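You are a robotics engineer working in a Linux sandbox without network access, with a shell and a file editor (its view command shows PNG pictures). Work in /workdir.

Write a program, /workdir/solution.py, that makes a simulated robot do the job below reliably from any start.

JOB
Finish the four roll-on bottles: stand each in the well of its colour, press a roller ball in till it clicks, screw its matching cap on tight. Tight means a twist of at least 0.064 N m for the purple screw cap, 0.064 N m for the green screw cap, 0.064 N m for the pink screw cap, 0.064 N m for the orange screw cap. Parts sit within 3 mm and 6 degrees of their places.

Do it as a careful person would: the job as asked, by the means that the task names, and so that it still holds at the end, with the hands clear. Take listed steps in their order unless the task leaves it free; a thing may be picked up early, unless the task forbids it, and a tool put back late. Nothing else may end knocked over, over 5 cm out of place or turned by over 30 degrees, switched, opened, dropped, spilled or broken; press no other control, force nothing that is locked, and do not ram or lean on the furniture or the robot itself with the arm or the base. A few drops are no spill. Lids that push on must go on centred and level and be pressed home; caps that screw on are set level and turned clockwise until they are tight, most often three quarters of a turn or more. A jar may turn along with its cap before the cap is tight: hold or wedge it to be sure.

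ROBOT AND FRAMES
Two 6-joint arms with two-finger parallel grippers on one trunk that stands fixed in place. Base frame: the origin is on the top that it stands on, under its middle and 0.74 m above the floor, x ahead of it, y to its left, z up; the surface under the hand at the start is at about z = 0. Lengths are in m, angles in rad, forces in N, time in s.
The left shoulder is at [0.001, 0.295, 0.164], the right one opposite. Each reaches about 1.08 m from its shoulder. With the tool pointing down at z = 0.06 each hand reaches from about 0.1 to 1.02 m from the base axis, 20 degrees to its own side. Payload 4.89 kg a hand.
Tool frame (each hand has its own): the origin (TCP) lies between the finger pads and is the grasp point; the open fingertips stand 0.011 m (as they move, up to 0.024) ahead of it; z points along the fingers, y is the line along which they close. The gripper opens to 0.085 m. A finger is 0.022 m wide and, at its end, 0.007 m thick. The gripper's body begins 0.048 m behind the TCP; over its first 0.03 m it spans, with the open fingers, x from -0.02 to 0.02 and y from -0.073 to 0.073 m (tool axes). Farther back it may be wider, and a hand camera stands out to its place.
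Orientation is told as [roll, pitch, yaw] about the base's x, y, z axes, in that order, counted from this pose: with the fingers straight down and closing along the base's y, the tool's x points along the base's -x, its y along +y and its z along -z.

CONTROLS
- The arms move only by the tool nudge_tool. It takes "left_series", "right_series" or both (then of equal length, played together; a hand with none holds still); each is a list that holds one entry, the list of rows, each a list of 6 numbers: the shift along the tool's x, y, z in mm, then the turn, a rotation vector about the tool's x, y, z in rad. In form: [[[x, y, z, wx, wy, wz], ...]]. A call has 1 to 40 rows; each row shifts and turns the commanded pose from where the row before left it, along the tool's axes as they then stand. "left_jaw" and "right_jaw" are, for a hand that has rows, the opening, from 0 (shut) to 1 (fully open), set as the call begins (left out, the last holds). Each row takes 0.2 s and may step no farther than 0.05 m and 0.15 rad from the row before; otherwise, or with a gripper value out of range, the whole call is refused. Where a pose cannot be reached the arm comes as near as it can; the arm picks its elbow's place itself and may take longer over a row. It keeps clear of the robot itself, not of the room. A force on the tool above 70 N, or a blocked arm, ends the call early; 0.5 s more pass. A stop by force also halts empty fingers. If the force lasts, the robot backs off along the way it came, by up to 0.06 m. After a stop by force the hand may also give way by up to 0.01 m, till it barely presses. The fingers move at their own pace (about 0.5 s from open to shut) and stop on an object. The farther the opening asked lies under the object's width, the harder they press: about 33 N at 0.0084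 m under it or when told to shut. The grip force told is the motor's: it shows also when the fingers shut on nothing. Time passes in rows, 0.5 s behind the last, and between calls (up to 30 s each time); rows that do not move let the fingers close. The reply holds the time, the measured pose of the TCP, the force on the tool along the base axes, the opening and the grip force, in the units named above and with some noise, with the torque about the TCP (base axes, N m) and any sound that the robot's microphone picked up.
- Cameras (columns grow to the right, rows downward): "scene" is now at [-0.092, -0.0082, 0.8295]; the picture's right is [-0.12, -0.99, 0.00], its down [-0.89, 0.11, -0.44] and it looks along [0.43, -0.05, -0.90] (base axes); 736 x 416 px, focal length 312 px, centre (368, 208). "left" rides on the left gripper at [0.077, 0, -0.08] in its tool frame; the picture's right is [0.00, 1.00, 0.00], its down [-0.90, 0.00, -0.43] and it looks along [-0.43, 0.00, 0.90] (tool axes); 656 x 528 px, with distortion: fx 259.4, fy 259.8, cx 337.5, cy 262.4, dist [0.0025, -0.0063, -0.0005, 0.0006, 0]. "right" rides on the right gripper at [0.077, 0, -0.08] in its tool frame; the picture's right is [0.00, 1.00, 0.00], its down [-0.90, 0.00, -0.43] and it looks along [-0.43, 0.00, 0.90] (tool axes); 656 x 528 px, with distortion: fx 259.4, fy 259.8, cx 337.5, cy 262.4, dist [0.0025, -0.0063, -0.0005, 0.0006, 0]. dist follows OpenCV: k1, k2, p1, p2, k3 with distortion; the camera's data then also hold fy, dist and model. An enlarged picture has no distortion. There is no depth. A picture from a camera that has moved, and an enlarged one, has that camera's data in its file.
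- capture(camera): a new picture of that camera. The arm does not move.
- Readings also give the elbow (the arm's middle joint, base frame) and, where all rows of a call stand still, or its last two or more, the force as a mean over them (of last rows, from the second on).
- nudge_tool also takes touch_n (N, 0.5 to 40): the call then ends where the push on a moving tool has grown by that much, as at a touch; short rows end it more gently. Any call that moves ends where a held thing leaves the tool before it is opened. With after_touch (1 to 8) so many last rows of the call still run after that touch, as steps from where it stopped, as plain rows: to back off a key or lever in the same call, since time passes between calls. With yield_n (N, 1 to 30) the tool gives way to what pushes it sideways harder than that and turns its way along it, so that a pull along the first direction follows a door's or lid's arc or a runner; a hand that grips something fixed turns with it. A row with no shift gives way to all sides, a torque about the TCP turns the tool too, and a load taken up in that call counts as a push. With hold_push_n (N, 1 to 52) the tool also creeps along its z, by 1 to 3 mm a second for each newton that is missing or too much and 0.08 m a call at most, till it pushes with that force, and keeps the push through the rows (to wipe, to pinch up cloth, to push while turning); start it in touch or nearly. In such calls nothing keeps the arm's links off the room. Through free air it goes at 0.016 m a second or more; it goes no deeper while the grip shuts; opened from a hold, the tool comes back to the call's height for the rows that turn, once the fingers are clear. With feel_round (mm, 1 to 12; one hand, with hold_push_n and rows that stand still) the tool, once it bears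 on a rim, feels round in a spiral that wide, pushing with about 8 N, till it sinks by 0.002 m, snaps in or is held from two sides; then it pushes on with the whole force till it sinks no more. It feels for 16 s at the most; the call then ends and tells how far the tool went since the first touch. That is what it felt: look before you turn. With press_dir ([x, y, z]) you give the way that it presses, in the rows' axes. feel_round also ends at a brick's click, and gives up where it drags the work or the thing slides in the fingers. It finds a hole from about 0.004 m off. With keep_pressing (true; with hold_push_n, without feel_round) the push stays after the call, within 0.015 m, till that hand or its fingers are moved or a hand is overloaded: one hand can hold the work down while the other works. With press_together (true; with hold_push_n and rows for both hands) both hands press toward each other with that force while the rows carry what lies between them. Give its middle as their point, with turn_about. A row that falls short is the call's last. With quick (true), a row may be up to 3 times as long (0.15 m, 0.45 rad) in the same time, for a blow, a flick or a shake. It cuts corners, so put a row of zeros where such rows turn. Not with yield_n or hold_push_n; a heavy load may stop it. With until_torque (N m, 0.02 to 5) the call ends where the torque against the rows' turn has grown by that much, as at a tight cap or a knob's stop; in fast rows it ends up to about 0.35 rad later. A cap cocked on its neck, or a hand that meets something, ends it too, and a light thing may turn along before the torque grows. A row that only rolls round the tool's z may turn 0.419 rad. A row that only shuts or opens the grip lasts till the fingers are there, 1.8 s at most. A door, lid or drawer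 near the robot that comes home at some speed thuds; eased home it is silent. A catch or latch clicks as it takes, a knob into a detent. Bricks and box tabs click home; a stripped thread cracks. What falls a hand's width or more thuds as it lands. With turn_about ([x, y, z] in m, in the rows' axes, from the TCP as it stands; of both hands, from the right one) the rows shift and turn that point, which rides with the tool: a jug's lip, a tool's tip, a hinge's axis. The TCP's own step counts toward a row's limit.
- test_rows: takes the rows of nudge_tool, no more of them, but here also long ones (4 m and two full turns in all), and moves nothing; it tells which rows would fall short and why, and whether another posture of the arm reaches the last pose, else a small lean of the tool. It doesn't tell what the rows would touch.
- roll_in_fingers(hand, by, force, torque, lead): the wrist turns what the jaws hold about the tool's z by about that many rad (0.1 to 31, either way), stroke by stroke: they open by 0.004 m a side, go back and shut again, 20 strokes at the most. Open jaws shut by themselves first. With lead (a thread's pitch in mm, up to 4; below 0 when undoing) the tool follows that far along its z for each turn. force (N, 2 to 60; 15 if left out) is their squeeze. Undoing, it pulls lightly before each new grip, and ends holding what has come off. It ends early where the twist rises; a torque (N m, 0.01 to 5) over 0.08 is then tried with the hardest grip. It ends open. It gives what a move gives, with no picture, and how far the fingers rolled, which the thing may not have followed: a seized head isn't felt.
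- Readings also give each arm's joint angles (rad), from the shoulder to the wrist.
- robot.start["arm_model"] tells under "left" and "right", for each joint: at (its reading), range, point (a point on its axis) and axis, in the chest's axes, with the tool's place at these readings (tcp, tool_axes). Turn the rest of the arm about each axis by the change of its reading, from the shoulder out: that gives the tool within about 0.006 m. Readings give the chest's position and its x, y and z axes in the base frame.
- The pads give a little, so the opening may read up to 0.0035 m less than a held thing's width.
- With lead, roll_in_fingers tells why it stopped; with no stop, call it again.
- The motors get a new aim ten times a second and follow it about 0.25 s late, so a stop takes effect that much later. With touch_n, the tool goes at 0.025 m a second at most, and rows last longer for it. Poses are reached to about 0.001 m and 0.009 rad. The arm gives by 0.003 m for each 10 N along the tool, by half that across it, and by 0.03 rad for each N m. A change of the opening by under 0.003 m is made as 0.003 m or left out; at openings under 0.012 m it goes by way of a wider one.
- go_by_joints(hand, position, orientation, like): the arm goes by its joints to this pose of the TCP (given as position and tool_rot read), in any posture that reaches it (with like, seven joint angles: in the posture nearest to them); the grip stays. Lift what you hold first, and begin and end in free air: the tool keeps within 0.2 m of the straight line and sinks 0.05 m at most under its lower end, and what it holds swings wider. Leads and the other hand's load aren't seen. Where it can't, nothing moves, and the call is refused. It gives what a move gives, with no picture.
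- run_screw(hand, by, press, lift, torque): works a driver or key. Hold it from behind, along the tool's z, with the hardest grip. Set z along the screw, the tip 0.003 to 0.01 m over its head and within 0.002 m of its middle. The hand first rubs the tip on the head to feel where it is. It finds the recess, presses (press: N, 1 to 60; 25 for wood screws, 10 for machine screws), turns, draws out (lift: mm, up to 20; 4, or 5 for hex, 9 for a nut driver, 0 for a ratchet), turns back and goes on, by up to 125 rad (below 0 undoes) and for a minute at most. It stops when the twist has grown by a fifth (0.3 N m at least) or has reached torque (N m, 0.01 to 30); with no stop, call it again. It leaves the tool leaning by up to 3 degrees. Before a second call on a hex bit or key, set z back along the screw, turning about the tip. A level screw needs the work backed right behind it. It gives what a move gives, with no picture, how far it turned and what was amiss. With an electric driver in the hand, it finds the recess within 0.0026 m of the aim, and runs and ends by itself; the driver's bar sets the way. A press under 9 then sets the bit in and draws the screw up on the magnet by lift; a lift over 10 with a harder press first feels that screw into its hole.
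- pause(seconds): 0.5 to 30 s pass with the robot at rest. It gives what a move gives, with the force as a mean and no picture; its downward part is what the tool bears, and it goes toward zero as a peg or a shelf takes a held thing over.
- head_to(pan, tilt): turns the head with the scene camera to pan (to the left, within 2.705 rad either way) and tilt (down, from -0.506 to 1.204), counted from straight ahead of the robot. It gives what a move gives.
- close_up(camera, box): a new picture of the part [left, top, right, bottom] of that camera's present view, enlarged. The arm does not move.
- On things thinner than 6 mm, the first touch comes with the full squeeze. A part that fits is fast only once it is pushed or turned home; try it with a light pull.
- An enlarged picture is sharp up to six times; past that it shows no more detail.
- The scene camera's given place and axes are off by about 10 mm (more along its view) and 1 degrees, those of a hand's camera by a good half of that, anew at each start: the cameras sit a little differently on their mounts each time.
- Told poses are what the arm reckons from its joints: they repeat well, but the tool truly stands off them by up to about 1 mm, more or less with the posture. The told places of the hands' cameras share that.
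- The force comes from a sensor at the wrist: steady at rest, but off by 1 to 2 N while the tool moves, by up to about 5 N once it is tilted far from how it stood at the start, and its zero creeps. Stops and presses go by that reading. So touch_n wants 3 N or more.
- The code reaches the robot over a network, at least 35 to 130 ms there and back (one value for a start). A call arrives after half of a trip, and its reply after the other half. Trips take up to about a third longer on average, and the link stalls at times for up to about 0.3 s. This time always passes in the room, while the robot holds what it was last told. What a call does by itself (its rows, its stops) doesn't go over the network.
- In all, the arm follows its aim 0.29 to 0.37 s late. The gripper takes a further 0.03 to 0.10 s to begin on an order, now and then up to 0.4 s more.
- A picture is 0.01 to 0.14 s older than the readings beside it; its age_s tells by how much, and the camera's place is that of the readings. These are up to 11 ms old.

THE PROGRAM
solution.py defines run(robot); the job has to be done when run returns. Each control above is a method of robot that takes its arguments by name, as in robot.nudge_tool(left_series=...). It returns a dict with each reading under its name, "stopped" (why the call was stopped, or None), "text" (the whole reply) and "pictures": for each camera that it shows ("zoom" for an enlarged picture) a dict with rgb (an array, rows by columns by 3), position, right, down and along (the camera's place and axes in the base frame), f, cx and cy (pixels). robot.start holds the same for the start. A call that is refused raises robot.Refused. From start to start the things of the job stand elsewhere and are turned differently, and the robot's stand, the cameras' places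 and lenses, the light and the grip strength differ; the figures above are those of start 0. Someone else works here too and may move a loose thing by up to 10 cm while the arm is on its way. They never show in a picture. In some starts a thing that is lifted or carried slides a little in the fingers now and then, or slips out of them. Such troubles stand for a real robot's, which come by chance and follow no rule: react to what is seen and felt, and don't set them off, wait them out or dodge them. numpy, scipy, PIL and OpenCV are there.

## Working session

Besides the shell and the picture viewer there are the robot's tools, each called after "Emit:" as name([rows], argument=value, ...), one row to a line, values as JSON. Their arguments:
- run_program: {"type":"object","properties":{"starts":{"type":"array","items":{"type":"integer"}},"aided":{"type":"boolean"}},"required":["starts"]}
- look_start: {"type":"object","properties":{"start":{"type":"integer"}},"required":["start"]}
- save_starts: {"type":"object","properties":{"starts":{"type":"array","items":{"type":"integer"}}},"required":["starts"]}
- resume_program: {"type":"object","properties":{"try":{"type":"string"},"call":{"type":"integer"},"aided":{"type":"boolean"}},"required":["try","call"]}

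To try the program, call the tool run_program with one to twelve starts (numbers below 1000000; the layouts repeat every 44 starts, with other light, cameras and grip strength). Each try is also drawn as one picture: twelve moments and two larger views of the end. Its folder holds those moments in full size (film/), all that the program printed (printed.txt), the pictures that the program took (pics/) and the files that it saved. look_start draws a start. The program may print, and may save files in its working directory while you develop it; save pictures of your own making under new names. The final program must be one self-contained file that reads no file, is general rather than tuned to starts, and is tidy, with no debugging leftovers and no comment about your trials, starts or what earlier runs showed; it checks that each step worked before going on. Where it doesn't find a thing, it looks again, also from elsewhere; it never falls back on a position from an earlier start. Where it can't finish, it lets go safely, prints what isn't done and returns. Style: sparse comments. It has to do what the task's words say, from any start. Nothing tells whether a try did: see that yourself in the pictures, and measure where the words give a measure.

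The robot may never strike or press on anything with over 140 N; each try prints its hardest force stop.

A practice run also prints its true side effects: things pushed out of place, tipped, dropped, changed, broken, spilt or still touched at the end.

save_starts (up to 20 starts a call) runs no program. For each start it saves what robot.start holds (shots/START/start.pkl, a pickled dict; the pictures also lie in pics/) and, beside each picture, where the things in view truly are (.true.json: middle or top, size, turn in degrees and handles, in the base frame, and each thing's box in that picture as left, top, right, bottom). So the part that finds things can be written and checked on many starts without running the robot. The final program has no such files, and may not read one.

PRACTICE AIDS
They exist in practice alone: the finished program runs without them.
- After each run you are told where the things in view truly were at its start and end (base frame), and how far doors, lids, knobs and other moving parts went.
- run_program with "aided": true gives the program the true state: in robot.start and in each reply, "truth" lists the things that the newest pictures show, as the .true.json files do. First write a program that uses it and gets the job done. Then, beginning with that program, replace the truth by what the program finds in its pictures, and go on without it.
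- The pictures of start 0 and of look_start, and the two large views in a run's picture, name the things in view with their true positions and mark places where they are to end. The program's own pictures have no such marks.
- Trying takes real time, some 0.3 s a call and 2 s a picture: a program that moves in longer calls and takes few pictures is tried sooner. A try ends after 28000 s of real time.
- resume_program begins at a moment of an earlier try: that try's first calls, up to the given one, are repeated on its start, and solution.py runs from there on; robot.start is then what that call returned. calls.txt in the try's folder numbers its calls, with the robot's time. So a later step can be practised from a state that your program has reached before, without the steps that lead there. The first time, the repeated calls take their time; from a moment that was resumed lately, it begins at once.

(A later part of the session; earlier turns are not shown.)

```bash
cd /workdir; mkdir -p dev; cat > dev/layouts.py <<'E'
import json,glob,sys,pickle
import numpy as np, cv2
def things(s):
    out=[]
    for c in ('scene','left','right'):
        for t in json.load(open(f'/workdir/shots/{s}/pics/000_{c}.true.json'))['things']:
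            if not any(o['name']==t['name'] and o['centre']==t['centre'] for o in out): out.append(t)
    return out
if __name__=='__main__':
    tiles=[]
    for s in range(44):
        T=things(s)
        d=pickle.load(open(f'/workdir/shots/{s}/start.pkl','rb'))
        im=np.full((300,480,3),255,np.uint8)
        def px(x,y): return (int(240-y*400),int(290-x*400))
        col={'lav':(200,50,130),'pur':(200,50,130),'min':(50,160,50),'gre':(50,160,50),'ros':(200,120,255),'pin':(200,120,255),'ora':(0,130,255)}
        def rect(t,c,sz=None,fill=False):
            a=np.radians(t['yaw']);u=np.array([np.cos(a),np.sin(a)]);v=np.array([-u[1],u[0]]);sx,sy=(sz or t['size'][:2])
            P=[px(*(np.array(t['centre'][:2])+u*i*sx/2+v*j*sy/2)) for i,j in((1,1),(1,-1),(-1,-1),(-1,1))]
            if fill: cv2.fillPoly(im,[np.array(P)],c)
            else: cv2.polylines(im,[np.array(P)],True,c,1)
        line=f'{s:2d} '
        for t in T:
            n=t['name']
            if 'board' in n or 'block' in n or 'leaflet' in n: rect(t,(90,90,90))
            elif 'ball' in n: cv2.circle(im,px(*t['centre'][:2]),3,(0,0,0),-1)
            elif 'bottle' in n:
                rect(t,col[n[:3]],fill=True) if t['tilt']<10 else cv2.circle(im,px(*t['centre'][:2]),14,col[n[:3]],2)
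                line+=f" B{t['tilt']:<3d}{'T' if t['foot_top_z'][0]<0.005 else ' '}"
            elif 'cap' in n:
                cv2.circle(im,px(*t['centre'][:2]),5,col[n[:3]],-1 if 80<t['tilt']<100 else 1)
                line+=f" C{t['tilt']:<3d}{'T' if t['centre'][2]<0.02 else ' '}"
        for h in('left','right'): cv2.drawMarker(im,px(*d[h+'_position'][:2]),(255,0,0),cv2.MARKER_CROSS,10)
        cv2.drawMarker(im,px(0,0),(0,0,0),cv2.MARKER_CROSS,10)
        cv2.putText(im,str(s),(5,20),0,0.7,(0,0,0),2)
        tiles.append(im); print(line, len(T), d['left_position'], d['right_position'], d['chest position'], d['head pan, tilt'])
    for k in range(3):
        t=tiles[k*16:k*16+16]
        while len(t)<16:t.append(np.zeros_like(tiles[0]))
        cv2.imwrite(f'/workdir/dev/lay{k}.png',np.vstack([np.hstack(t[i*4:i*4+4]) for i in range(4)]))
E
python3 dev/layouts.py
```

```text
 0  B0    B0    B0    B0    C90   C90   C90   C90   15 [0.5599, 0.0341, 0.3387] [0.5393, -0.3585, 0.326] [0.0001, 0.0001, 0.1641] [-0.12, 1.117]
 1  B90 T B0    B90 T B90 T C90   C90 T C90   C90   15 [0.4857, 0.2805, 0.2955] [0.5428, -0.1418, 0.2991] [0.0, 0.0001, 0.164] [-0.124, 1.075]
 2  B0    B0    B90 T B0    C90   C90   C90   C90   15 [0.5584, 0.3742, 0.3632] [0.4709, -0.0597, 0.3004] [0.0001, 0.0001, 0.164] [-0.028, 1.227]
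 3  B0    B0    B0    B0    C90   C90   C90   C90 T 15 [0.4742, -0.0155, 0.2741] [0.1813, -0.6575, 0.3211] [0.0, -0.0001, 0.1641] [-0.19, 1.089]
 4  B0    B0    B0    B0    C90   C90   C90   13 [0.5396, 0.1518, 0.3443] [0.5556, -0.3289, 0.3531] [0.0, 0.0001, 0.1639] [-0.021, 1.1]
 5  B0    B0    B0    B0    C90   C90   C90 T C90   13 [0.5125, 0.2288, 0.335] [0.5974, -0.241, 0.3247] [-0.0, -0.0, 0.1639] [-0.106, 1.155]
 6  B0    B0    B0    B90 T C90   C90   C90   C180T 15 [0.5563, 0.2381, 0.2868] [0.477, -0.2962, 0.2658] [0.0001, 0.0001, 0.1637] [0.099, 1.115]
 7  B0    B0    B0    B0    C90   C90   C90   C90   15 [0.5146, 0.4182, 0.3426] [0.5413, -0.1465, 0.3531] [-0.0001, 0.0001, 0.164] [0.049, 1.073]
 8  B0    B0    B0    B0    C90 T C88   C90   C90   13 [0.5461, 0.1297, 0.3583] [0.6001, -0.3368, 0.306] [-0.0001, -0.0001, 0.1638] [-0.194, 1.164]
 9  B0    B0    B0    B0    C90   C90 T C90   C90   15 [0.599, 0.2536, 0.3097] [0.5342, -0.1722, 0.3391] [0.0001, 0.0001, 0.1638] [-0.073, 1.065]
10  B0    B0    B0    B0    C90   C90   C90   C89   15 [0.547, 0.1239, 0.3176] [0.4749, -0.2988, 0.3699] [0.0, 0.0, 0.1639] [-0.093, 1.072]
11  B0    B0    B0    B0    C89 T C90   C90   C90   15 [0.5269, 0.3559, 0.3107] [0.5559, -0.0803, 0.2815] [0.0, -0.0, 0.1641] [0.089, 1.1]
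12  B0    B0    B0    B90 T C90   C90   C89 T C90   13 [0.5166, 0.2189, 0.3577] [0.525, -0.1971, 0.3539] [-0.0, -0.0, 0.1639] [0.134, 1.168]
13  B0    B0    B0    B90 T C90   C90   C90   C90   12 [0.6113, 0.3644, 0.3039] [0.6212, -0.2523, 0.3246] [-0.0, 0.0, 0.1639] [0.061, 1.056]
14  B0    B0    B0    B0    C90   C90   C90   C90   15 [0.5444, 0.1344, 0.2639] [0.428, -0.3627, 0.3192] [-0.0001, 0.0, 0.1641] [-0.215, 1.122]
15  B90 T B0    B0    B0    C90   C90 T C90   C90 T 15 [0.5944, 0.2041, 0.2858] [0.5313, -0.1793, 0.3487] [0.0001, -0.0001, 0.1642] [-0.084, 1.122]
16  B0    B0    B0    B90 T C90   C90   C90 T 14 [0.5461, 0.1288, 0.295] [0.5564, -0.4262, 0.338] [0.0, 0.0002, 0.164] [-0.117, 1.141]
17  B0    B0    B0    B0    C90   C90   C90   C90   15 [0.4643, 0.0994, 0.355] [0.5989, -0.3474, 0.3438] [-0.0, -0.0002, 0.1641] [0.101, 1.147]
18  B0    B0    B0    B0    C90   C90   C90   C90 T 15 [0.6329, 0.0646, 0.2988] [0.4379, -0.4167, 0.315] [-0.0, -0.0, 0.1639] [-0.117, 1.042]
19  B0    B0    B0    B0    C90   C90 T C90   C90   15 [0.5349, 0.1686, 0.3639] [0.5122, -0.2286, 0.3489] [-0.0001, -0.0001, 0.1638] [0.093, 1.068]
20  B0    B0    B0    B0    C90   C90   C90   C90   15 [0.5568, 0.0757, 0.2671] [0.6473, -0.3837, 0.3046] [-0.0001, -0.0001, 0.1638] [-0.031, 0.852]
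21  B0    B0    B0    B0    C90   C90 T C90   C90   13 [0.606, 0.2051, 0.2927] [0.5282, -0.1893, 0.3459] [0.0, 0.0, 0.164] [0.099, 1.162]
22  B0    B0    B0    B0    C90   C90   C90   C90   15 [0.4829, 0.2857, 0.2846] [0.5486, -0.1183, 0.3147] [-0.0, -0.0002, 0.1642] [0.243, 1.077]
23  B0    B0    B0    B0    C90   C90   C90   14 [0.6107, 0.0023, 0.2955] [0.4538, -0.33, 0.2636] [0.0001, 0.0001, 0.1637] [-0.056, 1.11]
24  B0    B0    B0    B0    C180T C90   C89 T C90   15 [0.3848, -0.0514, 0.3001] [0.4252, -0.4402, 0.2994] [0.0001, 0.0001, 0.1639] [-0.122, 1.141]
25  B0    B0    B90 T B0    C90   C90   C90   C90   15 [0.5761, 0.3248, 0.3581] [0.5448, -0.134, 0.3106] [-0.0, 0.0001, 0.1642] [0.096, 1.058]
26  B0    B0    B0    B0    C90   C90   C90   C90   15 [0.5099, 0.3778, 0.3466] [0.5579, -0.0611, 0.3312] [0.0002, -0.0, 0.1642] [0.063, 1.082]
27  B0    B0    B90 T B0    C90   C90   C90   C90   15 [0.5443, 0.1354, 0.2935] [0.4897, -0.2733, 0.3239] [0.0001, 0.0, 0.1641] [0.112, 1.105]
28  B90 T B0    B0    B0    C90   C90   C90   C90 T 15 [0.5922, 0.252, 0.3487] [0.5197, -0.211, 0.3076] [-0.0001, 0.0, 0.1641] [0.148, 1.183]
29  B0    B0    B0    B0    C180T C90   C90 T C90   15 [0.5391, 0.1552, 0.3212] [0.6377, -0.3042, 0.3288] [-0.0001, -0.0, 0.1641] [0.066, 1.152]
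30  B90 T B0    B0    B90 T C90   C90 T C90   C90   15 [0.5818, 0.1364, 0.2861] [0.5323, -0.2838, 0.3646] [0.0, 0.0002, 0.1639] [-0.056, 1.079]
31  B0    B0    B0    B0    C90   C90   C90   C90   14 [0.5342, 0.272, 0.3656] [0.6308, -0.2362, 0.2619] [0.0, -0.0, 0.164] [0.005, 1.066]
32  B0    B0    B0    B90 T C91   C89 T C90   C90   15 [0.4951, 0.264, 0.3697] [0.5482, -0.1217, 0.3554] [-0.0001, -0.0003, 0.1641] [0.136, 1.112]
33  B0    B0    B0    B0    C90   C90 T C90   C90   15 [0.2518, 0.2957, 0.2804] [0.3874, 0.0304, 0.3348] [0.0001, -0.0001, 0.1642] [0.009, 1.241]
34  B0    B0    B0    B0    C90   C90   C90   C180T 15 [0.4617, 0.3189, 0.2996] [0.5556, -0.0775, 0.3669] [-0.0001, -0.0, 0.1642] [0.243, 1.031]
35  B0    B0    B0    B90 T C90   C90   C90   C90   15 [0.5217, 0.2079, 0.2665] [0.5674, -0.2962, 0.3428] [-0.0, 0.0, 0.1641] [0.134, 1.042]
36  B0    B0    B90 T B0    C90   C90 T C90   C89 T 15 [0.5097, 0.3407, 0.2841] [0.546, -0.1295, 0.2908] [0.0, 0.0, 0.164] [-0.03, 1.14]
37  B0    B0    B0    B0    C90   C90 T C90   C90   15 [0.4715, 0.0528, 0.269] [0.4183, -0.4681, 0.3314] [0.0001, -0.0002, 0.1639] [-0.208, 1.07]
38  B0    B0    B90 T C90   C89   C90   C90   11 [0.4832, 0.4073, 0.2816] [0.5362, -0.1644, 0.2745] [0.0001, -0.0, 0.164] [-0.159, 1.216]
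39  B0    B90 T B0    B0    C90   C90   C90   C90   15 [0.6122, 0.3209, 0.3618] [0.5121, -0.2283, 0.3148] [0.0, -0.0001, 0.1638] [-0.084, 1.11]
40  B0    B90 T B0    C90   C90   C90   C180T 14 [0.6071, 0.4288, 0.279] [0.5444, -0.1333, 0.2705] [-0.0, -0.0, 0.164] [0.239, 1.129]
41  B0    B0    B0    B0    C90   C90   C90   C90   13 [0.5322, 0.178, 0.3708] [0.6182, -0.3105, 0.2998] [-0.0001, 0.0, 0.1641] [-0.021, 1.15]
42  B0    B0    B0    C90   C90   C90   C90   14 [0.4877, 0.4089, 0.3653] [0.5567, -0.0663, 0.3028] [-0.0001, -0.0001, 0.164] [0.168, 1.073]
43  B0    B90 T B0    B0    C90   C90   C90   C90 T 13 [0.6059, 0.2869, 0.2841] [0.5567, -0.3409, 0.3449] [-0.0, -0.0, 0.1641] [-0.384, 1.056]
```

View /workdir/dev/lay0.png

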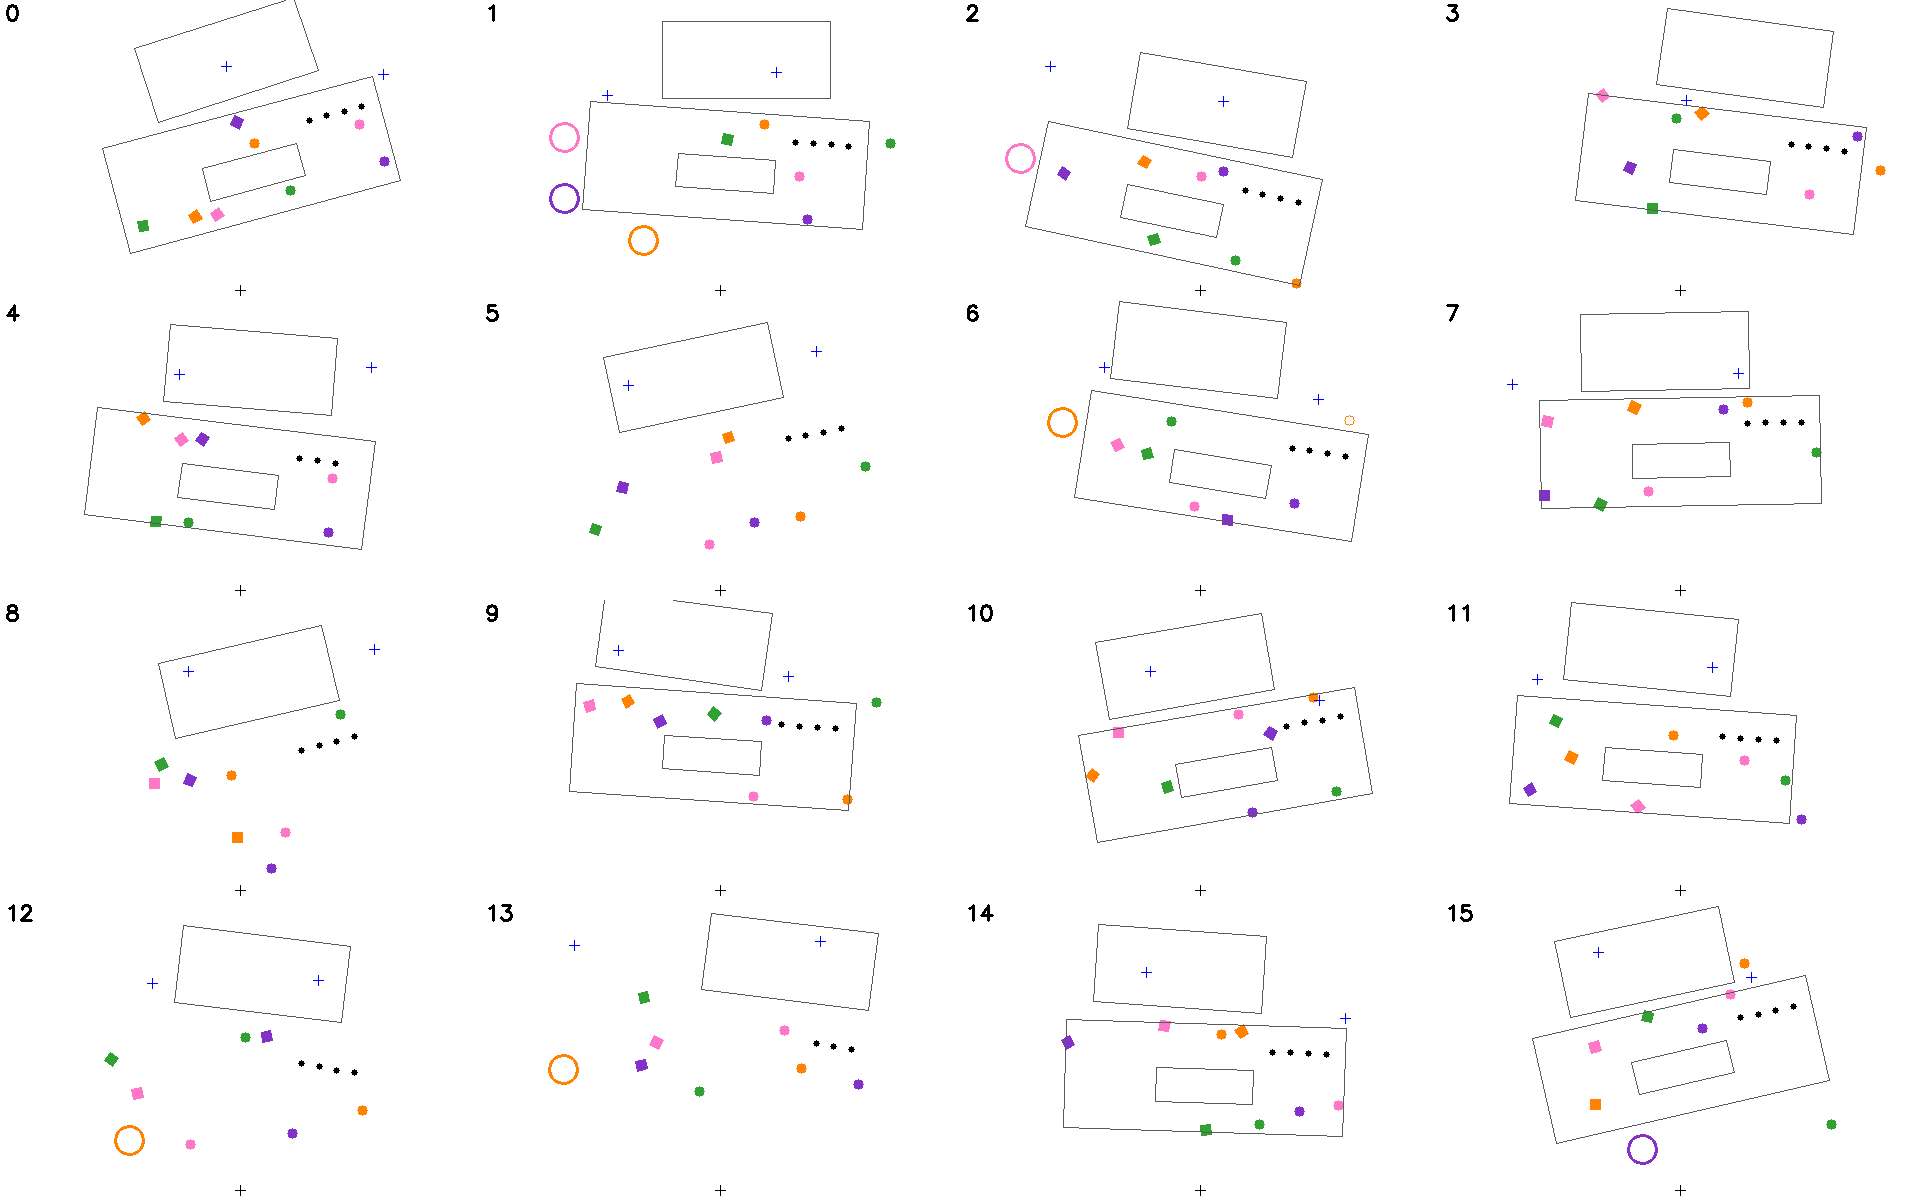

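```bash
cd /workdir; python3 -c "
import cv2,numpy as np,pickle
ims=[pickle.load(open(f'shots/{s}/start.pkl','rb'))['pictures']['scene']['rgb'][...,::-1] for s in (2,5,6,8,12,20,24,33,38)]
print([i.shape for i in ims])
cv2.imwrite('dev/m.png',np.vstack([np.hstack(ims[i*3:i*3+3]) for i in range(3)]))
for s in range(0,44,4):
    d=pickle.load(open(f'shots/{s}/start.pkl','rb'))['pictures']
    for c in d: print(s,c,{k:(v if k!='rgb' else v.shape) for k,v in d[c].items() if k in('rgb','f','cx','cy','fy','dist','model') or (k=='position' and c=='scene')})
"
```

```text
[(416, 736, 3), (416, 736, 3), (416, 736, 3), (416, 736, 3), (416, 736, 3), (416, 736, 3), (416, 736, 3), (416, 736, 3), (416, 736, 3)]
0 scene {'position': array([-0.092 , -0.0082,  0.8295]), 'f': 312.3, 'cx': 368.0, 'cy': 208.0, 'rgb': (416, 736, 3)}
0 right {'f': 259.4, 'cx': 337.5, 'cy': 262.4, 'fy': 259.8, 'dist': array([ 0.0025, -0.0063, -0.0005,  0.0006,  0.    ]), 'model': 'radial', 'rgb': (528, 656, 3)}
0 left {'f': 259.4, 'cx': 337.5, 'cy': 262.4, 'fy': 259.8, 'dist': array([ 0.0025, -0.0063, -0.0005,  0.0006,  0.    ]), 'model': 'radial', 'rgb': (528, 656, 3)}
4 scene {'position': array([-0.09  , -0.0015,  0.8307]), 'f': 299.7, 'cx': 368.0, 'cy': 208.0, 'rgb': (416, 736, 3)}
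4 right {'f': 259.4, 'cx': 337.5, 'cy': 262.4, 'fy': 259.8, 'dist': array([ 0.0025, -0.0063, -0.0005,  0.0006,  0.    ]), 'model': 'radial', 'rgb': (528, 656, 3)}
4 left {'f': 259.4, 'cx': 337.5, 'cy': 262.4, 'fy': 259.8, 'dist': array([ 0.0025, -0.0063, -0.0005,  0.0006,  0.    ]), 'model': 'radial', 'rgb': (528, 656, 3)}
8 scene {'position': array([-0.0966, -0.0124,  0.8264]), 'f': 266.5, 'cx': 368.0, 'cy': 208.0, 'rgb': (416, 736, 3)}
8 right {'f': 259.4, 'cx': 337.5, 'cy': 262.4, 'fy': 259.8, 'dist': array([ 0.0025, -0.0063, -0.0005,  0.0006,  0.    ]), 'model': 'radial', 'rgb': (528, 656, 3)}
8 left {'f': 259.4, 'cx': 337.5, 'cy': 262.4, 'fy': 259.8, 'dist': array([ 0.0025, -0.0063, -0.0005,  0.0006,  0.    ]), 'model': 'radial', 'rgb': (528, 656, 3)}
12 scene {'position': array([-0.0963,  0.0086,  0.8262]), 'f': 290.0, 'cx': 368.0, 'cy': 208.0, 'rgb': (416, 736, 3)}
12 right {'f': 259.4, 'cx': 337.5, 'cy': 262.4, 'fy': 259.8, 'dist': array([ 0.0025, -0.0063, -0.0005,  0.0006,  0.    ]), 'model': 'radial', 'rgb': (528, 656, 3)}
12 left {'f': 259.4, 'cx': 337.5, 'cy': 262.4, 'fy': 259.8, 'dist': array([ 0.0025, -0.0063, -0.0005,  0.0006,  0.    ]), 'model': 'radial', 'rgb': (528, 656, 3)}
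16 scene {'position': array([-0.094 , -0.0077,  0.8279]), 'f': 325.3, 'cx': 368.0, 'cy': 208.0, 'rgb': (416, 736, 3)}
16 right {'f': 259.4, 'cx': 337.5, 'cy': 262.4, 'fy': 259.8, 'dist': array([ 0.0025, -0.0063, -0.0005,  0.0006,  0.    ]), 'model': 'radial', 'rgb': (528, 656, 3)}
16 left {'f': 259.4, 'cx': 337.5, 'cy': 262.4, 'fy': 259.8, 'dist': array([ 0.0025, -0.0063, -0.0005,  0.0006,  0.    ]), 'model': 'radial', 'rgb': (528, 656, 3)}
20 scene {'position': array([-0.072 , -0.0028,  0.8504]), 'f': 343.2, 'cx': 368.0, 'cy': 208.0, 'rgb': (416, 736, 3)}
20 right {'f': 259.4, 'cx': 337.5, 'cy': 262.4, 'fy': 259.8, 'dist': array([ 0.0025, -0.0063, -0.0005,  0.0006,  0.    ]), 'model': 'radial', 'rgb': (528, 656, 3)}
20 left {'f': 259.4, 'cx': 337.5, 'cy': 262.4, 'fy': 259.8, 'dist': array([ 0.0025, -0.0063, -0.0005,  0.0006,  0.    ]), 'model': 'radial', 'rgb': (528, 656, 3)}
24 scene {'position': array([-0.094 , -0.0081,  0.8278]), 'f': 276.8, 'cx': 368.0, 'cy': 208.0, 'rgb': (416, 736, 3)}
24 right {'f': 259.4, 'cx': 337.5, 'cy': 262.4, 'fy': 259.8, 'dist': array([ 0.0025, -0.0063, -0.0005,  0.0006,  0.    ]), 'model': 'radial', 'rgb': (528, 656, 3)}
24 left {'f': 259.4, 'cx': 337.5, 'cy': 262.4, 'fy': 259.8, 'dist': array([ 0.0025, -0.0063, -0.0005,  0.0006,  0.    ]), 'model': 'radial', 'rgb': (528, 656, 3)}
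28 scene {'position': array([-0.0978,  0.0094,  0.8252]), 'f': 296.3, 'cx': 368.0, 'cy': 208.0, 'rgb': (416, 736, 3)}
28 right {'f': 259.4, 'cx': 337.5, 'cy': 262.4, 'fy': 259.8, 'dist': array([ 0.0025, -0.0063, -0.0005,  0.0006,  0.    ]), 'model': 'radial', 'rgb': (528, 656, 3)}
28 left {'f': 259.4, 'cx': 337.5, 'cy': 262.4, 'fy': 259.8, 'dist': array([ 0.0025, -0.0063, -0.0005,  0.0006,  0.    ]), 'model': 'radial', 'rgb': (528, 656, 3)}
32 scene {'position': array([-0.0916,  0.0093,  0.8299]), 'f': 291.1, 'cx': 368.0, 'cy': 208.0, 'rgb': (416, 736, 3)}
32 right {'f': 259.4, 'cx': 337.5, 'cy': 262.4, 'fy': 259.8, 'dist': array([ 0.0025, -0.0063, -0.0005,  0.0006,  0.    ]), 'model': 'radial', 'rgb': (528, 656, 3)}
32 left {'f': 259.4, 'cx': 337.5, 'cy': 262.4, 'fy': 259.8, 'dist': array([ 0.0025, -0.0063, -0.0005,  0.0006,  0.    ]), 'model': 'radial', 'rgb': (528, 656, 3)}
36 scene {'position': array([-0.0934, -0.0019,  0.8279]), 'f': 292.4, 'cx': 368.0, 'cy': 208.0, 'rgb': (416, 736, 3)}
36 right {'f': 259.4, 'cx': 337.5, 'cy': 262.4, 'fy': 259.8, 'dist': array([ 0.0025, -0.0063, -0.0005,  0.0006,  0.    ]), 'model': 'radial', 'rgb': (528, 656, 3)}
36 left {'f': 259.4, 'cx': 337.5, 'cy': 262.4, 'fy': 259.8, 'dist': array([ 0.0025, -0.0063, -0.0005,  0.0006,  0.    ]), 'model': 'radial', 'rgb': (528, 656, 3)}
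40 scene {'position': array([-0.0944,  0.0161,  0.8286]), 'f': 297.6, 'cx': 368.0, 'cy': 208.0, 'rgb': (416, 736, 3)}
40 right {'f': 259.4, 'cx': 337.5, 'cy': 262.4, 'fy': 259.8, 'dist': array([ 0.0025, -0.0063, -0.0005,  0.0006,  0.    ]), 'model': 'radial', 'rgb': (528, 656, 3)}
40 left {'f': 259.4, 'cx': 337.5, 'cy': 262.4, 'fy': 259.8, 'dist': array([ 0.0025, -0.0063, -0.0005,  0.0006,  0.    ]), 'model': 'radial', 'rgb': (528, 656, 3)}
```

View /workdir/dev/m.png

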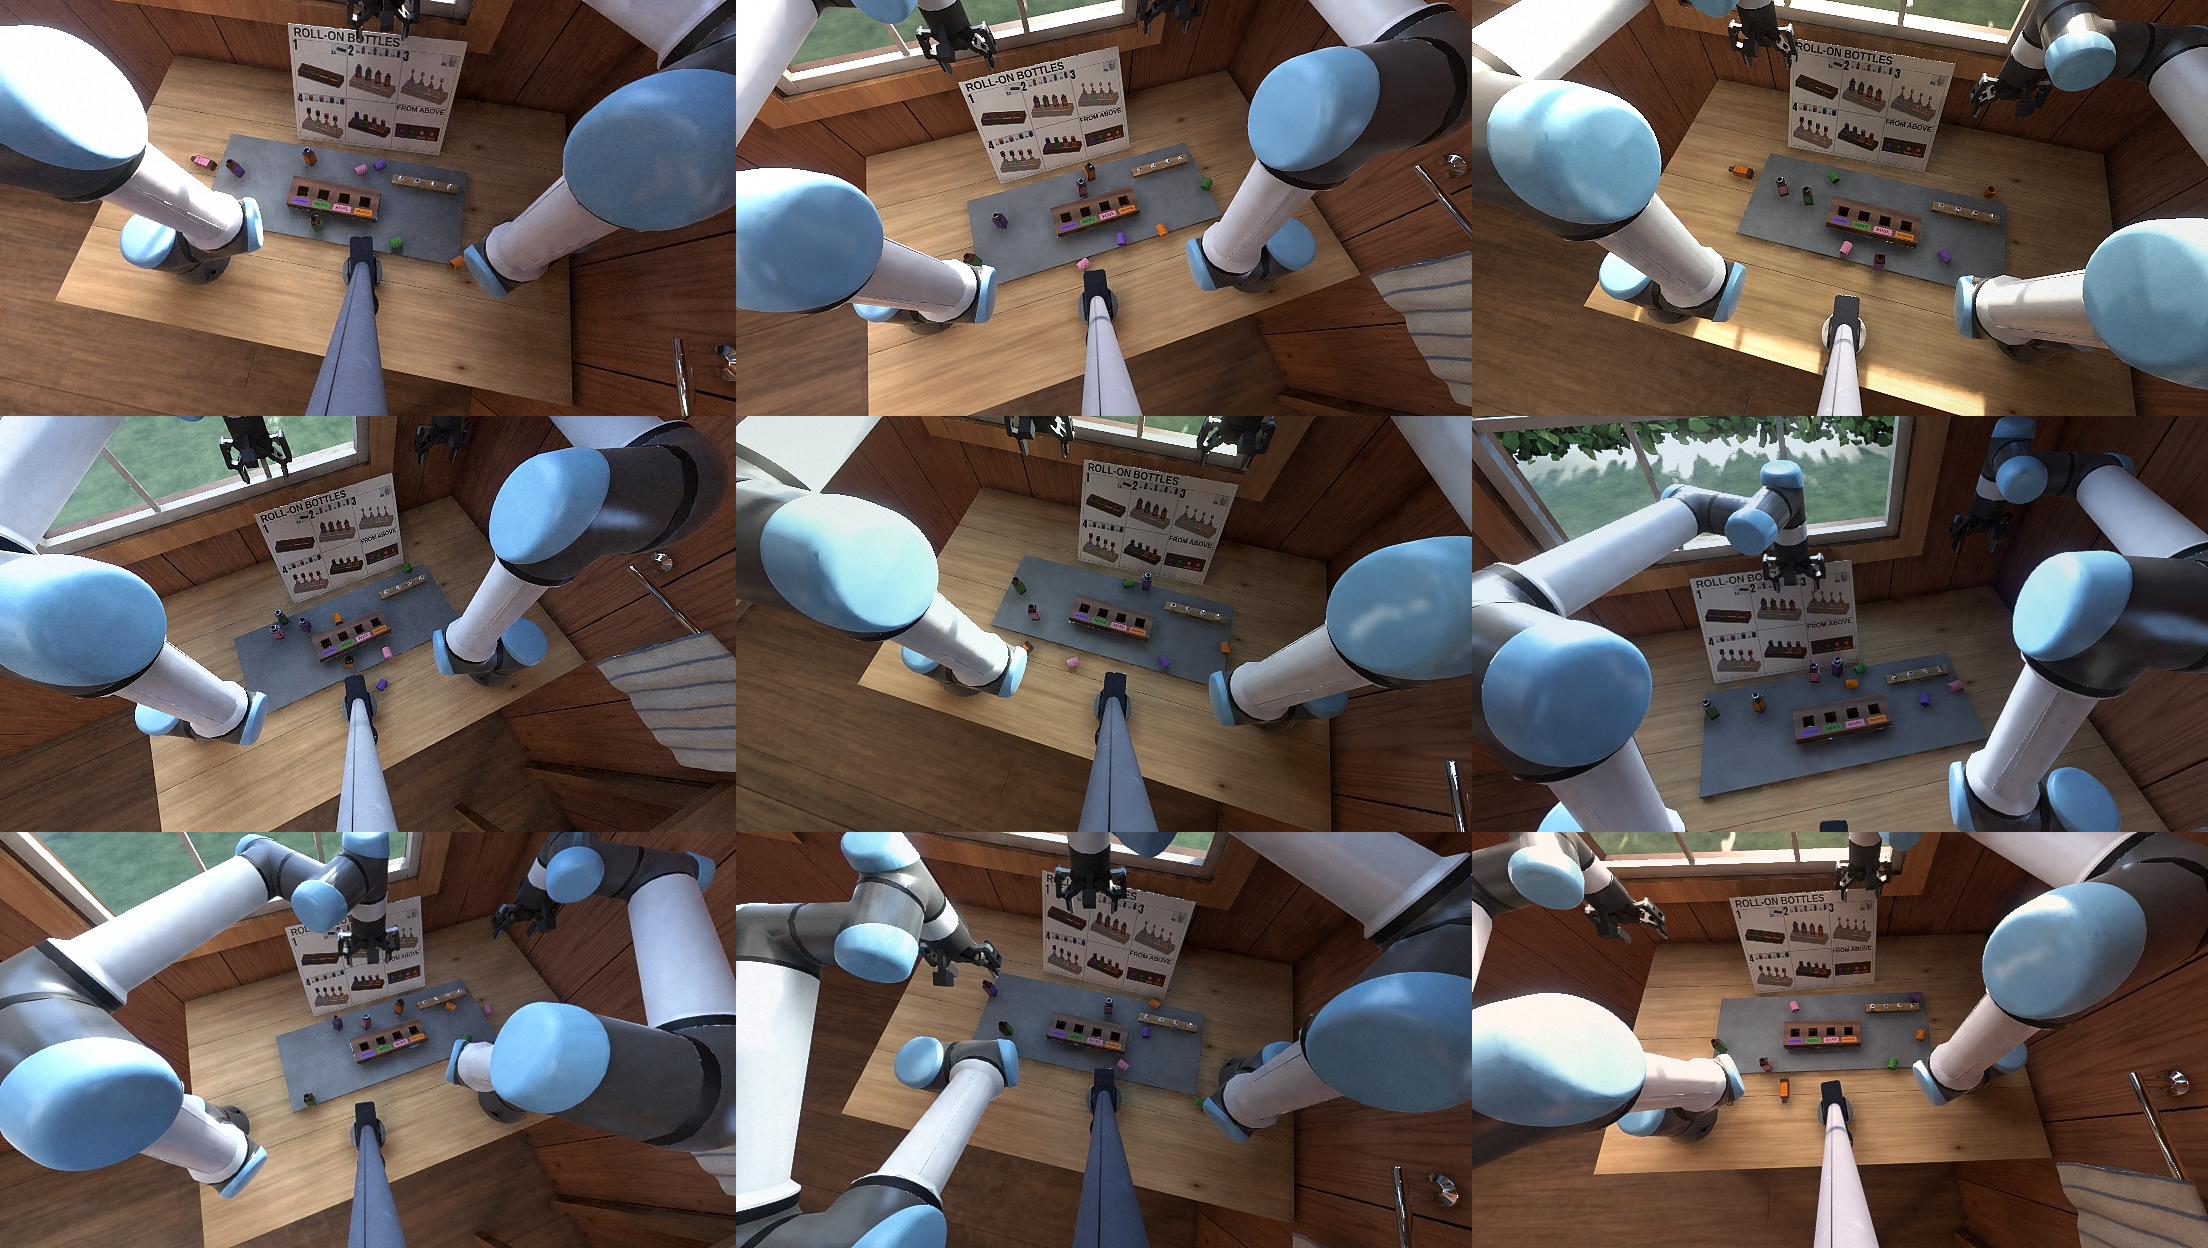

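```bash
cd /workdir; cat > dev/base.py <<'E'
import time, pickle
import numpy as np, cv2
from scipy.spatial.transform import Rotation as Rot
R0=np.diag([-1.,1,-1])
def rpy(r,p,y): return Rot.from_euler('xyz',[r,p,y]).as_matrix()@R0
class Bot:
    def __init__(s,robot):
        s.r=robot; s.last=robot.start; s.n=0
    def call(s,name,**k):
        t=time.time()
        s.last=getattr(s.r,name)(**k); s.n+=1
        print('#',s.n,name,'real',round(time.time()-t,2),'t',s.last.get('t'),'pics',list(s.last.get('pictures',{})),'stopped',s.last['stopped'])
        if 'left_position' in s.last: s.state=s.last
        return s.last
    @property
    def st(s): return getattr(s,'state',s.r.start)
    def pose(s,h): return np.array(s.st[h+'_position']), rpy(*s.st[h+'_tool_rot'])
    def rows(s,p,R,way,step=0.04,turn=0.13):
        rows=[]
        for q,Q in way:
            q=np.array(q,float)
            rv=Rot.from_matrix(R.T@Q).as_rotvec()
            n=max(1,int(np.ceil(max(np.linalg.norm(q-p)/step,np.linalg.norm(rv)/turn))))
            for i in range(n):
                Ri=R@Rot.from_rotvec(rv*i/n).as_matrix()
                rows.append([float(v) for v in np.r_[Ri.T@(q-p)/n*1000,rv/n]])
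            p,R=q,Q
        return rows
    def move(s,h,*way,jaw=None,step=0.04,turn=0.13,**k):
        rows=s.rows(*s.pose(h),way,step,turn)
        if jaw is not None: k[h+'_jaw']=min(1,jaw/0.085)
        for i in range(0,len(rows),40):
            o=s.call('nudge_tool',**{h+'_series':[rows[i:i+40]]},**k)
            if o['stopped']: break
        p,R=s.pose(h)
        print('   err mm',np.round((p-way[-1][0])*1000,1),'rot',np.round(Rot.from_matrix(R@way[-1][1].T).as_rotvec(),4),'F',o[h+'_force'],'T',o[h+'_ft_torque'],'w',o[h+'_width'],o[h+'_gripper_force'])
        return o
    def jaw(s,h,w,n=1):
        o=s.call('nudge_tool',**{h+'_series':[[[0]*6]*n],h+'_jaw':min(1,w/0.085)})
        print('   F',o[h+'_force'],'w',o[h+'_width'],o[h+'_gripper_force'])
        return o
def proj(c,P):
    d=np.asarray(P)-c['position']
    z=d@c['along']
    return np.stack([c['cx']+c['f']*(d@c['right'])/z,c['cy']+c.get('fy',c['f'])*(d@c['down'])/z],-1)
def zoom(b,cam,c,P,half):
    u,v=proj(c,P)
    return b.call('close_up',camera=cam,box=[int(u-half),int(v-half),int(u+half),int(v+half)])['pictures']['zoom']
def find(T,name): return [t for t in T if name in t['name']]
E
cat > dev/e1.py <<'E'
def run(robot):
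    b=Bot(robot); T=robot.start['truth']
    print(robot.start.keys()); print(T)
    o=b.call('close_up',camera='scene',box=[230,30,400,190]); print(o['text']); print({k:(v if k!='rgb' else v.shape) for k,v in o['pictures']['zoom'].items()})
    o=b.call('close_up',camera='scene',box=[220,130,490,300])
    o=b.move('left',([0.45,0.25,0.34],rpy(0,0,0)),([0.3,0.3,0.3],rpy(0,0,0)));print(o['text'])
    o=b.move('right',([0.45,-0.30,0.3],rpy(0,0,0)),([0.44,-0.24,0.08],rpy(0,0,0)));print(o['text'])
    o=b.call('capture',camera='right'); c=o['pictures']['right']; print(o['text'])
    z=zoom(b,'right',c,[0.447,-0.26,0.031],50); print({k:(v if k!='rgb' else v.shape) for k,v in z.items()})
    zoom(b,'right',c,[0.413, -0.298, 0.024],60)
    o=b.move('right',([0.36,-0.2,0.18],rpy(0,0,0)),([0.32,-0.03,0.15],rpy(0,0,0.26)))
    o=b.call('capture',camera='right'); c=o['pictures']['right']
    zoom(b,'right',c,[0.294,-0.034,0.04],190)
    zoom(b,'right',c,[0.294,-0.034,0.04],70)
    zoom(b,'right',c,[0.419, 0.008, 0.048],55)
    zoom(b,'right',c,[0.366, -0.037, 0.024],45)
    o=b.move('right',([0.35,-0.03,0.25],rpy(0,-0.7,0.3)))
    o=b.call('capture',camera='right'); c=o['pictures']['right']
    zoom(b,'right',c,[0.576, 0.033, 0.133],200)
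    o=b.call('capture',camera='left')
    o=b.call('capture',camera='scene')
E
cat dev/base.py dev/e1.py > solution.py
```

```text
(no output)
```

Emit:
run_program(starts=[0], aided=true)

```text
start 0: the program ran to its end; ended at 11 s after 18 calls; force stops 0; side effects: none; picture: runs/005_start0/film.png
truly, at the start (base frame, m): lavender oil bottle middle [0.419, 0.008, 0.048], turned 155.0 degrees; mint oil bottle middle [0.16, 0.242, 0.048], turned -170.0 degrees; rose oil bottle middle [0.189, 0.057, 0.048], turned -145.0 degrees; orange oil bottle middle [0.183, 0.112, 0.048], turned 33.0 degrees; roller ball middle [0.424, -0.173, 0.031], turned -75.0 degrees; purple screw cap middle [0.322, -0.36, 0.024], turned -87.0 degrees; roller ball middle [0.436, -0.216, 0.031], turned -75.0 degrees; green screw cap middle [0.248, -0.125, 0.024], turned 116.0 degrees; roller ball middle [0.447, -0.26, 0.031], turned -75.0 degrees; pink screw cap middle [0.413, -0.298, 0.024], turned -82.0 degrees; roller ball middle [0.459, -0.303, 0.031], turned -75.0 degrees; orange screw cap middle [0.366, -0.037, 0.024], turned 137.0 degrees; roll-on bottle leaflet middle [0.576, 0.033, 0.133], turned -72.0 degrees; capping block middle [0.294, -0.034, 0.03], turned -75.0 degrees; grey work board middle [0.313, -0.029, 0.014], turned -75.0 degrees
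truly, at the end (base frame, m): lavender oil bottle middle [0.419, 0.008, 0.048], turned 155.0 degrees; mint oil bottle middle [0.16, 0.242, 0.048], turned -170.0 degrees; rose oil bottle middle [0.189, 0.057, 0.048], turned -145.0 degrees; orange oil bottle middle [0.183, 0.112, 0.048], turned 33.0 degrees; roller ball middle [0.424, -0.173, 0.031], turned -75.0 degrees; purple screw cap middle [0.322, -0.36, 0.024], turned -87.0 degrees; roller ball middle [0.436, -0.216, 0.031], turned -75.0 degrees; green screw cap middle [0.248, -0.125, 0.024], turned 116.0 degrees; roller ball middle [0.447, -0.26, 0.031], turned -75.0 degrees; roller ball middle [0.459, -0.303, 0.031], turned -75.0 degrees; orange screw cap middle [0.366, -0.037, 0.024], turned 137.0 degrees; capping block middle [0.294, -0.034, 0.03], turned -75.0 degrees; grey work board middle [0.313, -0.029, 0.014], turned -75.0 degrees; roll-on bottle leaflet middle [0.576, 0.033, 0.133], turned -72.0 degrees
, -0.152]
right_elbow: [0.034, -0.4091, 0.5882]
left joints allow a turn about the tool's z of: [2.967, -2.967]
chest position: [0.0001, 0.0001, 0.1641]
chest axes: [[1.0, 0.0001, 0.0], [-0.0001, 1.0, 0.0], [0.0, 0.0, 1.0]]
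head pan, tilt: [-0.12, 1.117]
# 4 nudge_tool real 4.16 t 5.8 pics [] stopped None
   err mm [-0.8 -0.1 -0.2] rot [ 0.     0.    -0.002] F [-0.3, 0.2, -0.5] T [-0.05, -0.03, -0.01] w 0.0852 0.0
t: 5.8
left_position: [0.3002, 0.2995, 0.3005]
left_tool_rot: [0.0, -0.002, -0.002]
left_force: [0.0, 0.1, 0.1]
left_ft_torque: [0.01, -0.01, 0.01]
left_width: 0.0852
left_gripper_force: 0.2
left_joint angles: [-0.058, -0.651, 0.0, 2.119, 1.47, 1.571, -0.059]
left_elbow: [-0.197, 0.398, 0.5021]
right_position: [0.4392, -0.2401, 0.0798]
right_tool_rot: [0.0, 0.0, -0.002]
right_force: [-0.3, 0.2, -0.5]
right_ft_torque: [-0.05, -0.03, -0.01]
right_width: 0.0852
right_gripper_force: 0.0
right_joint angles: [0.119, 0.026, 0.0, 2.295, 2.32, 1.571, 0.119]
right_elbow: [0.07, -0.4119, 0.5892]
right joints allow a turn about the tool's z of: [2.793, -3.142]
chest position: [0.0001, 0.0001, 0.1641]
chest axes: [[1.0, 0.0, 0.0], [0.0, 1.0, 0.0], [0.0, 0.0, 1.0]]
head pan, tilt: [-0.12, 1.117]
# 5 capture real 1.18 t None pics ['right'] stopped None
taken
# 6 close_up real 0.8 t None pics ['zoom'] stopped None
{'position': array([ 0.3614, -0.2391,  0.159 ]), 'right': array([1.1e-03, 1.0e+00, 9.0e-04]), 'down': array([ 0.9023, -0.0014,  0.431 ]), 'along': array([ 4.310e-01,  3.000e-04, -9.023e-01]), 'f': 1368.8, 'cx': 520.8, 'cy': 65.4, 'age_s': 0.046, 'rgb': (527, 656, 3)}
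# 7 close_up real 0.77 t None pics ['zoom'] stopped None
# 8 nudge_tool real 4.38 t 8.6 pics [] stopped None
   err mm [-0.5 -0.8  0.2] rot [-0.0052  0.0038  0.    ] F [-1.4, -0.9, -0.9] T [0.12, -0.21, -0.01] w 0.0852 0.1
# 9 capture real 1.0 t None pics ['right'] stopped None
# 10 close_up real 0.89 t None pics ['zoom'] stopped None
# 11 close_up real 0.84 t None pics ['zoom'] stopped None
# 12 close_up real 0.8 t None pics ['zoom'] stopped None
# 13 close_up real 0.85 t None pics ['zoom'] stopped None
# 14 nudge_tool real 3.31 t 11.0 pics [] stopped None
   err mm [0.  0.2 0.3] rot [ 0.0032 -0.      0.0066] F [1.9, -1.0, 1.2] T [0.07, 0.33, 0.08] w 0.0852 0.0
# 15 capture real 1.55 t None pics ['right'] stopped None
# 16 close_up real 0.97 t None pics ['zoom'] stopped None
# 17 capture real 1.06 t None pics ['left'] stopped None
# 18 capture real 0.72 t None pics ['scene'] stopped None
```

```bash
cd /workdir; ls runs/005_start0 runs/005_start0/pics runs/005_start0/film; head -c 3500 runs/005_start0/printed.txt | tail -c 1500; cat runs/005_start0/calls.txt | cut -c1-200; cat > dev/mont.py <<'E'
import sys,cv2,numpy as np
out=sys.argv[1]; cols=int(sys.argv[2]); sc=float(sys.argv[3]); fs=sys.argv[4:]
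ims=[cv2.imread(f) for f in fs]
ims=[cv2.resize(i,None,fx=sc,fy=sc,interpolation=cv2.INTER_AREA) for i in ims]
H=max(i.shape[0] for i in ims);W=max(i.shape[1] for i in ims)
rows=(len(ims)+cols-1)//cols
M=np.zeros((rows*H,cols*W,3),np.uint8)
for k,(i,f) in enumerate(zip(ims,fs)):
    y,x=k//cols*H,k%cols*W
    M[y:y+i.shape[0],x:x+i.shape[1]]=i
    cv2.putText(M,f.split('/')[-1][:-4],(x+3,y+14),0,0.5,(0,255,255),1)
cv2.imwrite(out,M)
E
python3 dev/mont.py dev/m.png 3 1 $(ls runs/005_start0/pics/*.png | sed -n 4,12p)
```

```text
runs/005_start0:
calls.txt
film
film.png
pics
printed.txt
solution.py

runs/005_start0/film:
00_0s.png
01_0s.png
02_6s.png
03_6s.png
04_6s.png
05_11s.png
06_11s.png
07_11s.png
08_11s.png
09_11s.png
10_11s.png
11_11s.png

runs/005_start0/pics:
000_left.json
000_left.png
000_right.json
000_right.png
000_scene.json
000_scene.png
001_zoom.json
001_zoom.png
002_zoom.json
002_zoom.png
006_right.json
006_right.png
007_zoom.json
007_zoom.png
008_zoom.json
008_zoom.png
010_right.json
010_right.png
011_zoom.json
011_zoom.png
012_zoom.json
012_zoom.png
013_zoom.json
013_zoom.png
014_zoom.json
014_zoom.png
017_right.json
017_right.png
018_zoom.json
018_zoom.png
019_left.json
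019_left.png
020_scene.json
020_scene.png
oot_top_z': [0.019, 0.043]}, {'name': 'orange screw cap', 'centre': [0.366, -0.037, 0.024], 'size': [0.024, 0.024, 0.031], 'yaw': 137.0, 'tilt': 90, 'foot_top_z': [0.012, 0.036]}, {'name': 'roll-on bottle leaflet', 'centre': [0.576, 0.033, 0.133], 'size': [0.42, 0.193, 0.265], 'yaw': -72.0, 'tilt': 0, 'foot_top_z': [0.0, 0.265]}, {'name': 'capping block', 'centre': [0.294, -0.034, 0.03], 'size': [0.244, 0.084, 0.036], 'yaw': -75.0, 'tilt': 0, 'foot_top_z': [0.012, 0.048]}, {'name': 'grey work board', 'centre': [0.313, -0.029, 0.014], 'size': [0.7, 0.27, 0.028], 'yaw': -75.0, 'tilt': 0, 'foot_top_z': [0.0, 0.028]}]
# 1 close_up real 0.84 t None pics ['zoom'] stopped None
2.60 times; it has an f, cx and cy of its own
{'position': array([-0.092 , -0.0082,  0.8295]), 'right': array([-0.1198, -0.9928,  0.    ]), 'down': array([-0.8925,  0.1077, -0.4381]), 'along': array([ 0.4349, -0.0525, -0.8989]), 'f': 811.9, 'cx': 505.8, 'cy': 462.8, 'age_s': 0.052, 'rgb': (416, 736, 3)}
# 2 close_up real 0.69 t None pics ['zoom'] stopped None
# 3 nudge_tool real 5.09 t 3.3 pics [] stopped None
   err mm [ 0.  -0.4  0.3] rot [-0.002 -0.003 -0.002] F [0.1, 0.1, 0.4] T [0.0, 0.03, 0.02] w 0.0852 0.1
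t: 3.3
left_position: [0.3, 0.2996, 0.3003]
left_tool_rot: [-0.002, -0.003, -0.002]
left_force: [0.1, 0.1, 0.4]
left_ft_torque: [0.0, 0.03, 0.02]
left_width: 0.0852
left_gripper_force: 0.1
left_joint angles: [-0.059, -0.653, 0.0, 2.121, 1.471, 1.569, -0.061]
left_elbow: [-0.197, 0.398, 0.5021]
right_p1 0.1 s close_up
2 0.2 s close_up
3 3.3 s nudge_tool
4 5.8 s nudge_tool
5 5.9 s capture
6 6.0 s close_up
7 6.1 s close_up
8 8.6 s nudge_tool
9 8.7 s capture
10 8.8 s close_up
11 8.9 s close_up
12 8.9 s close_up
13 9.1 s close_up
14 11.0 s nudge_tool
15 11.1 s capture
16 11.2 s close_up
17 11.2 s capture
18 11.3 s capture
```

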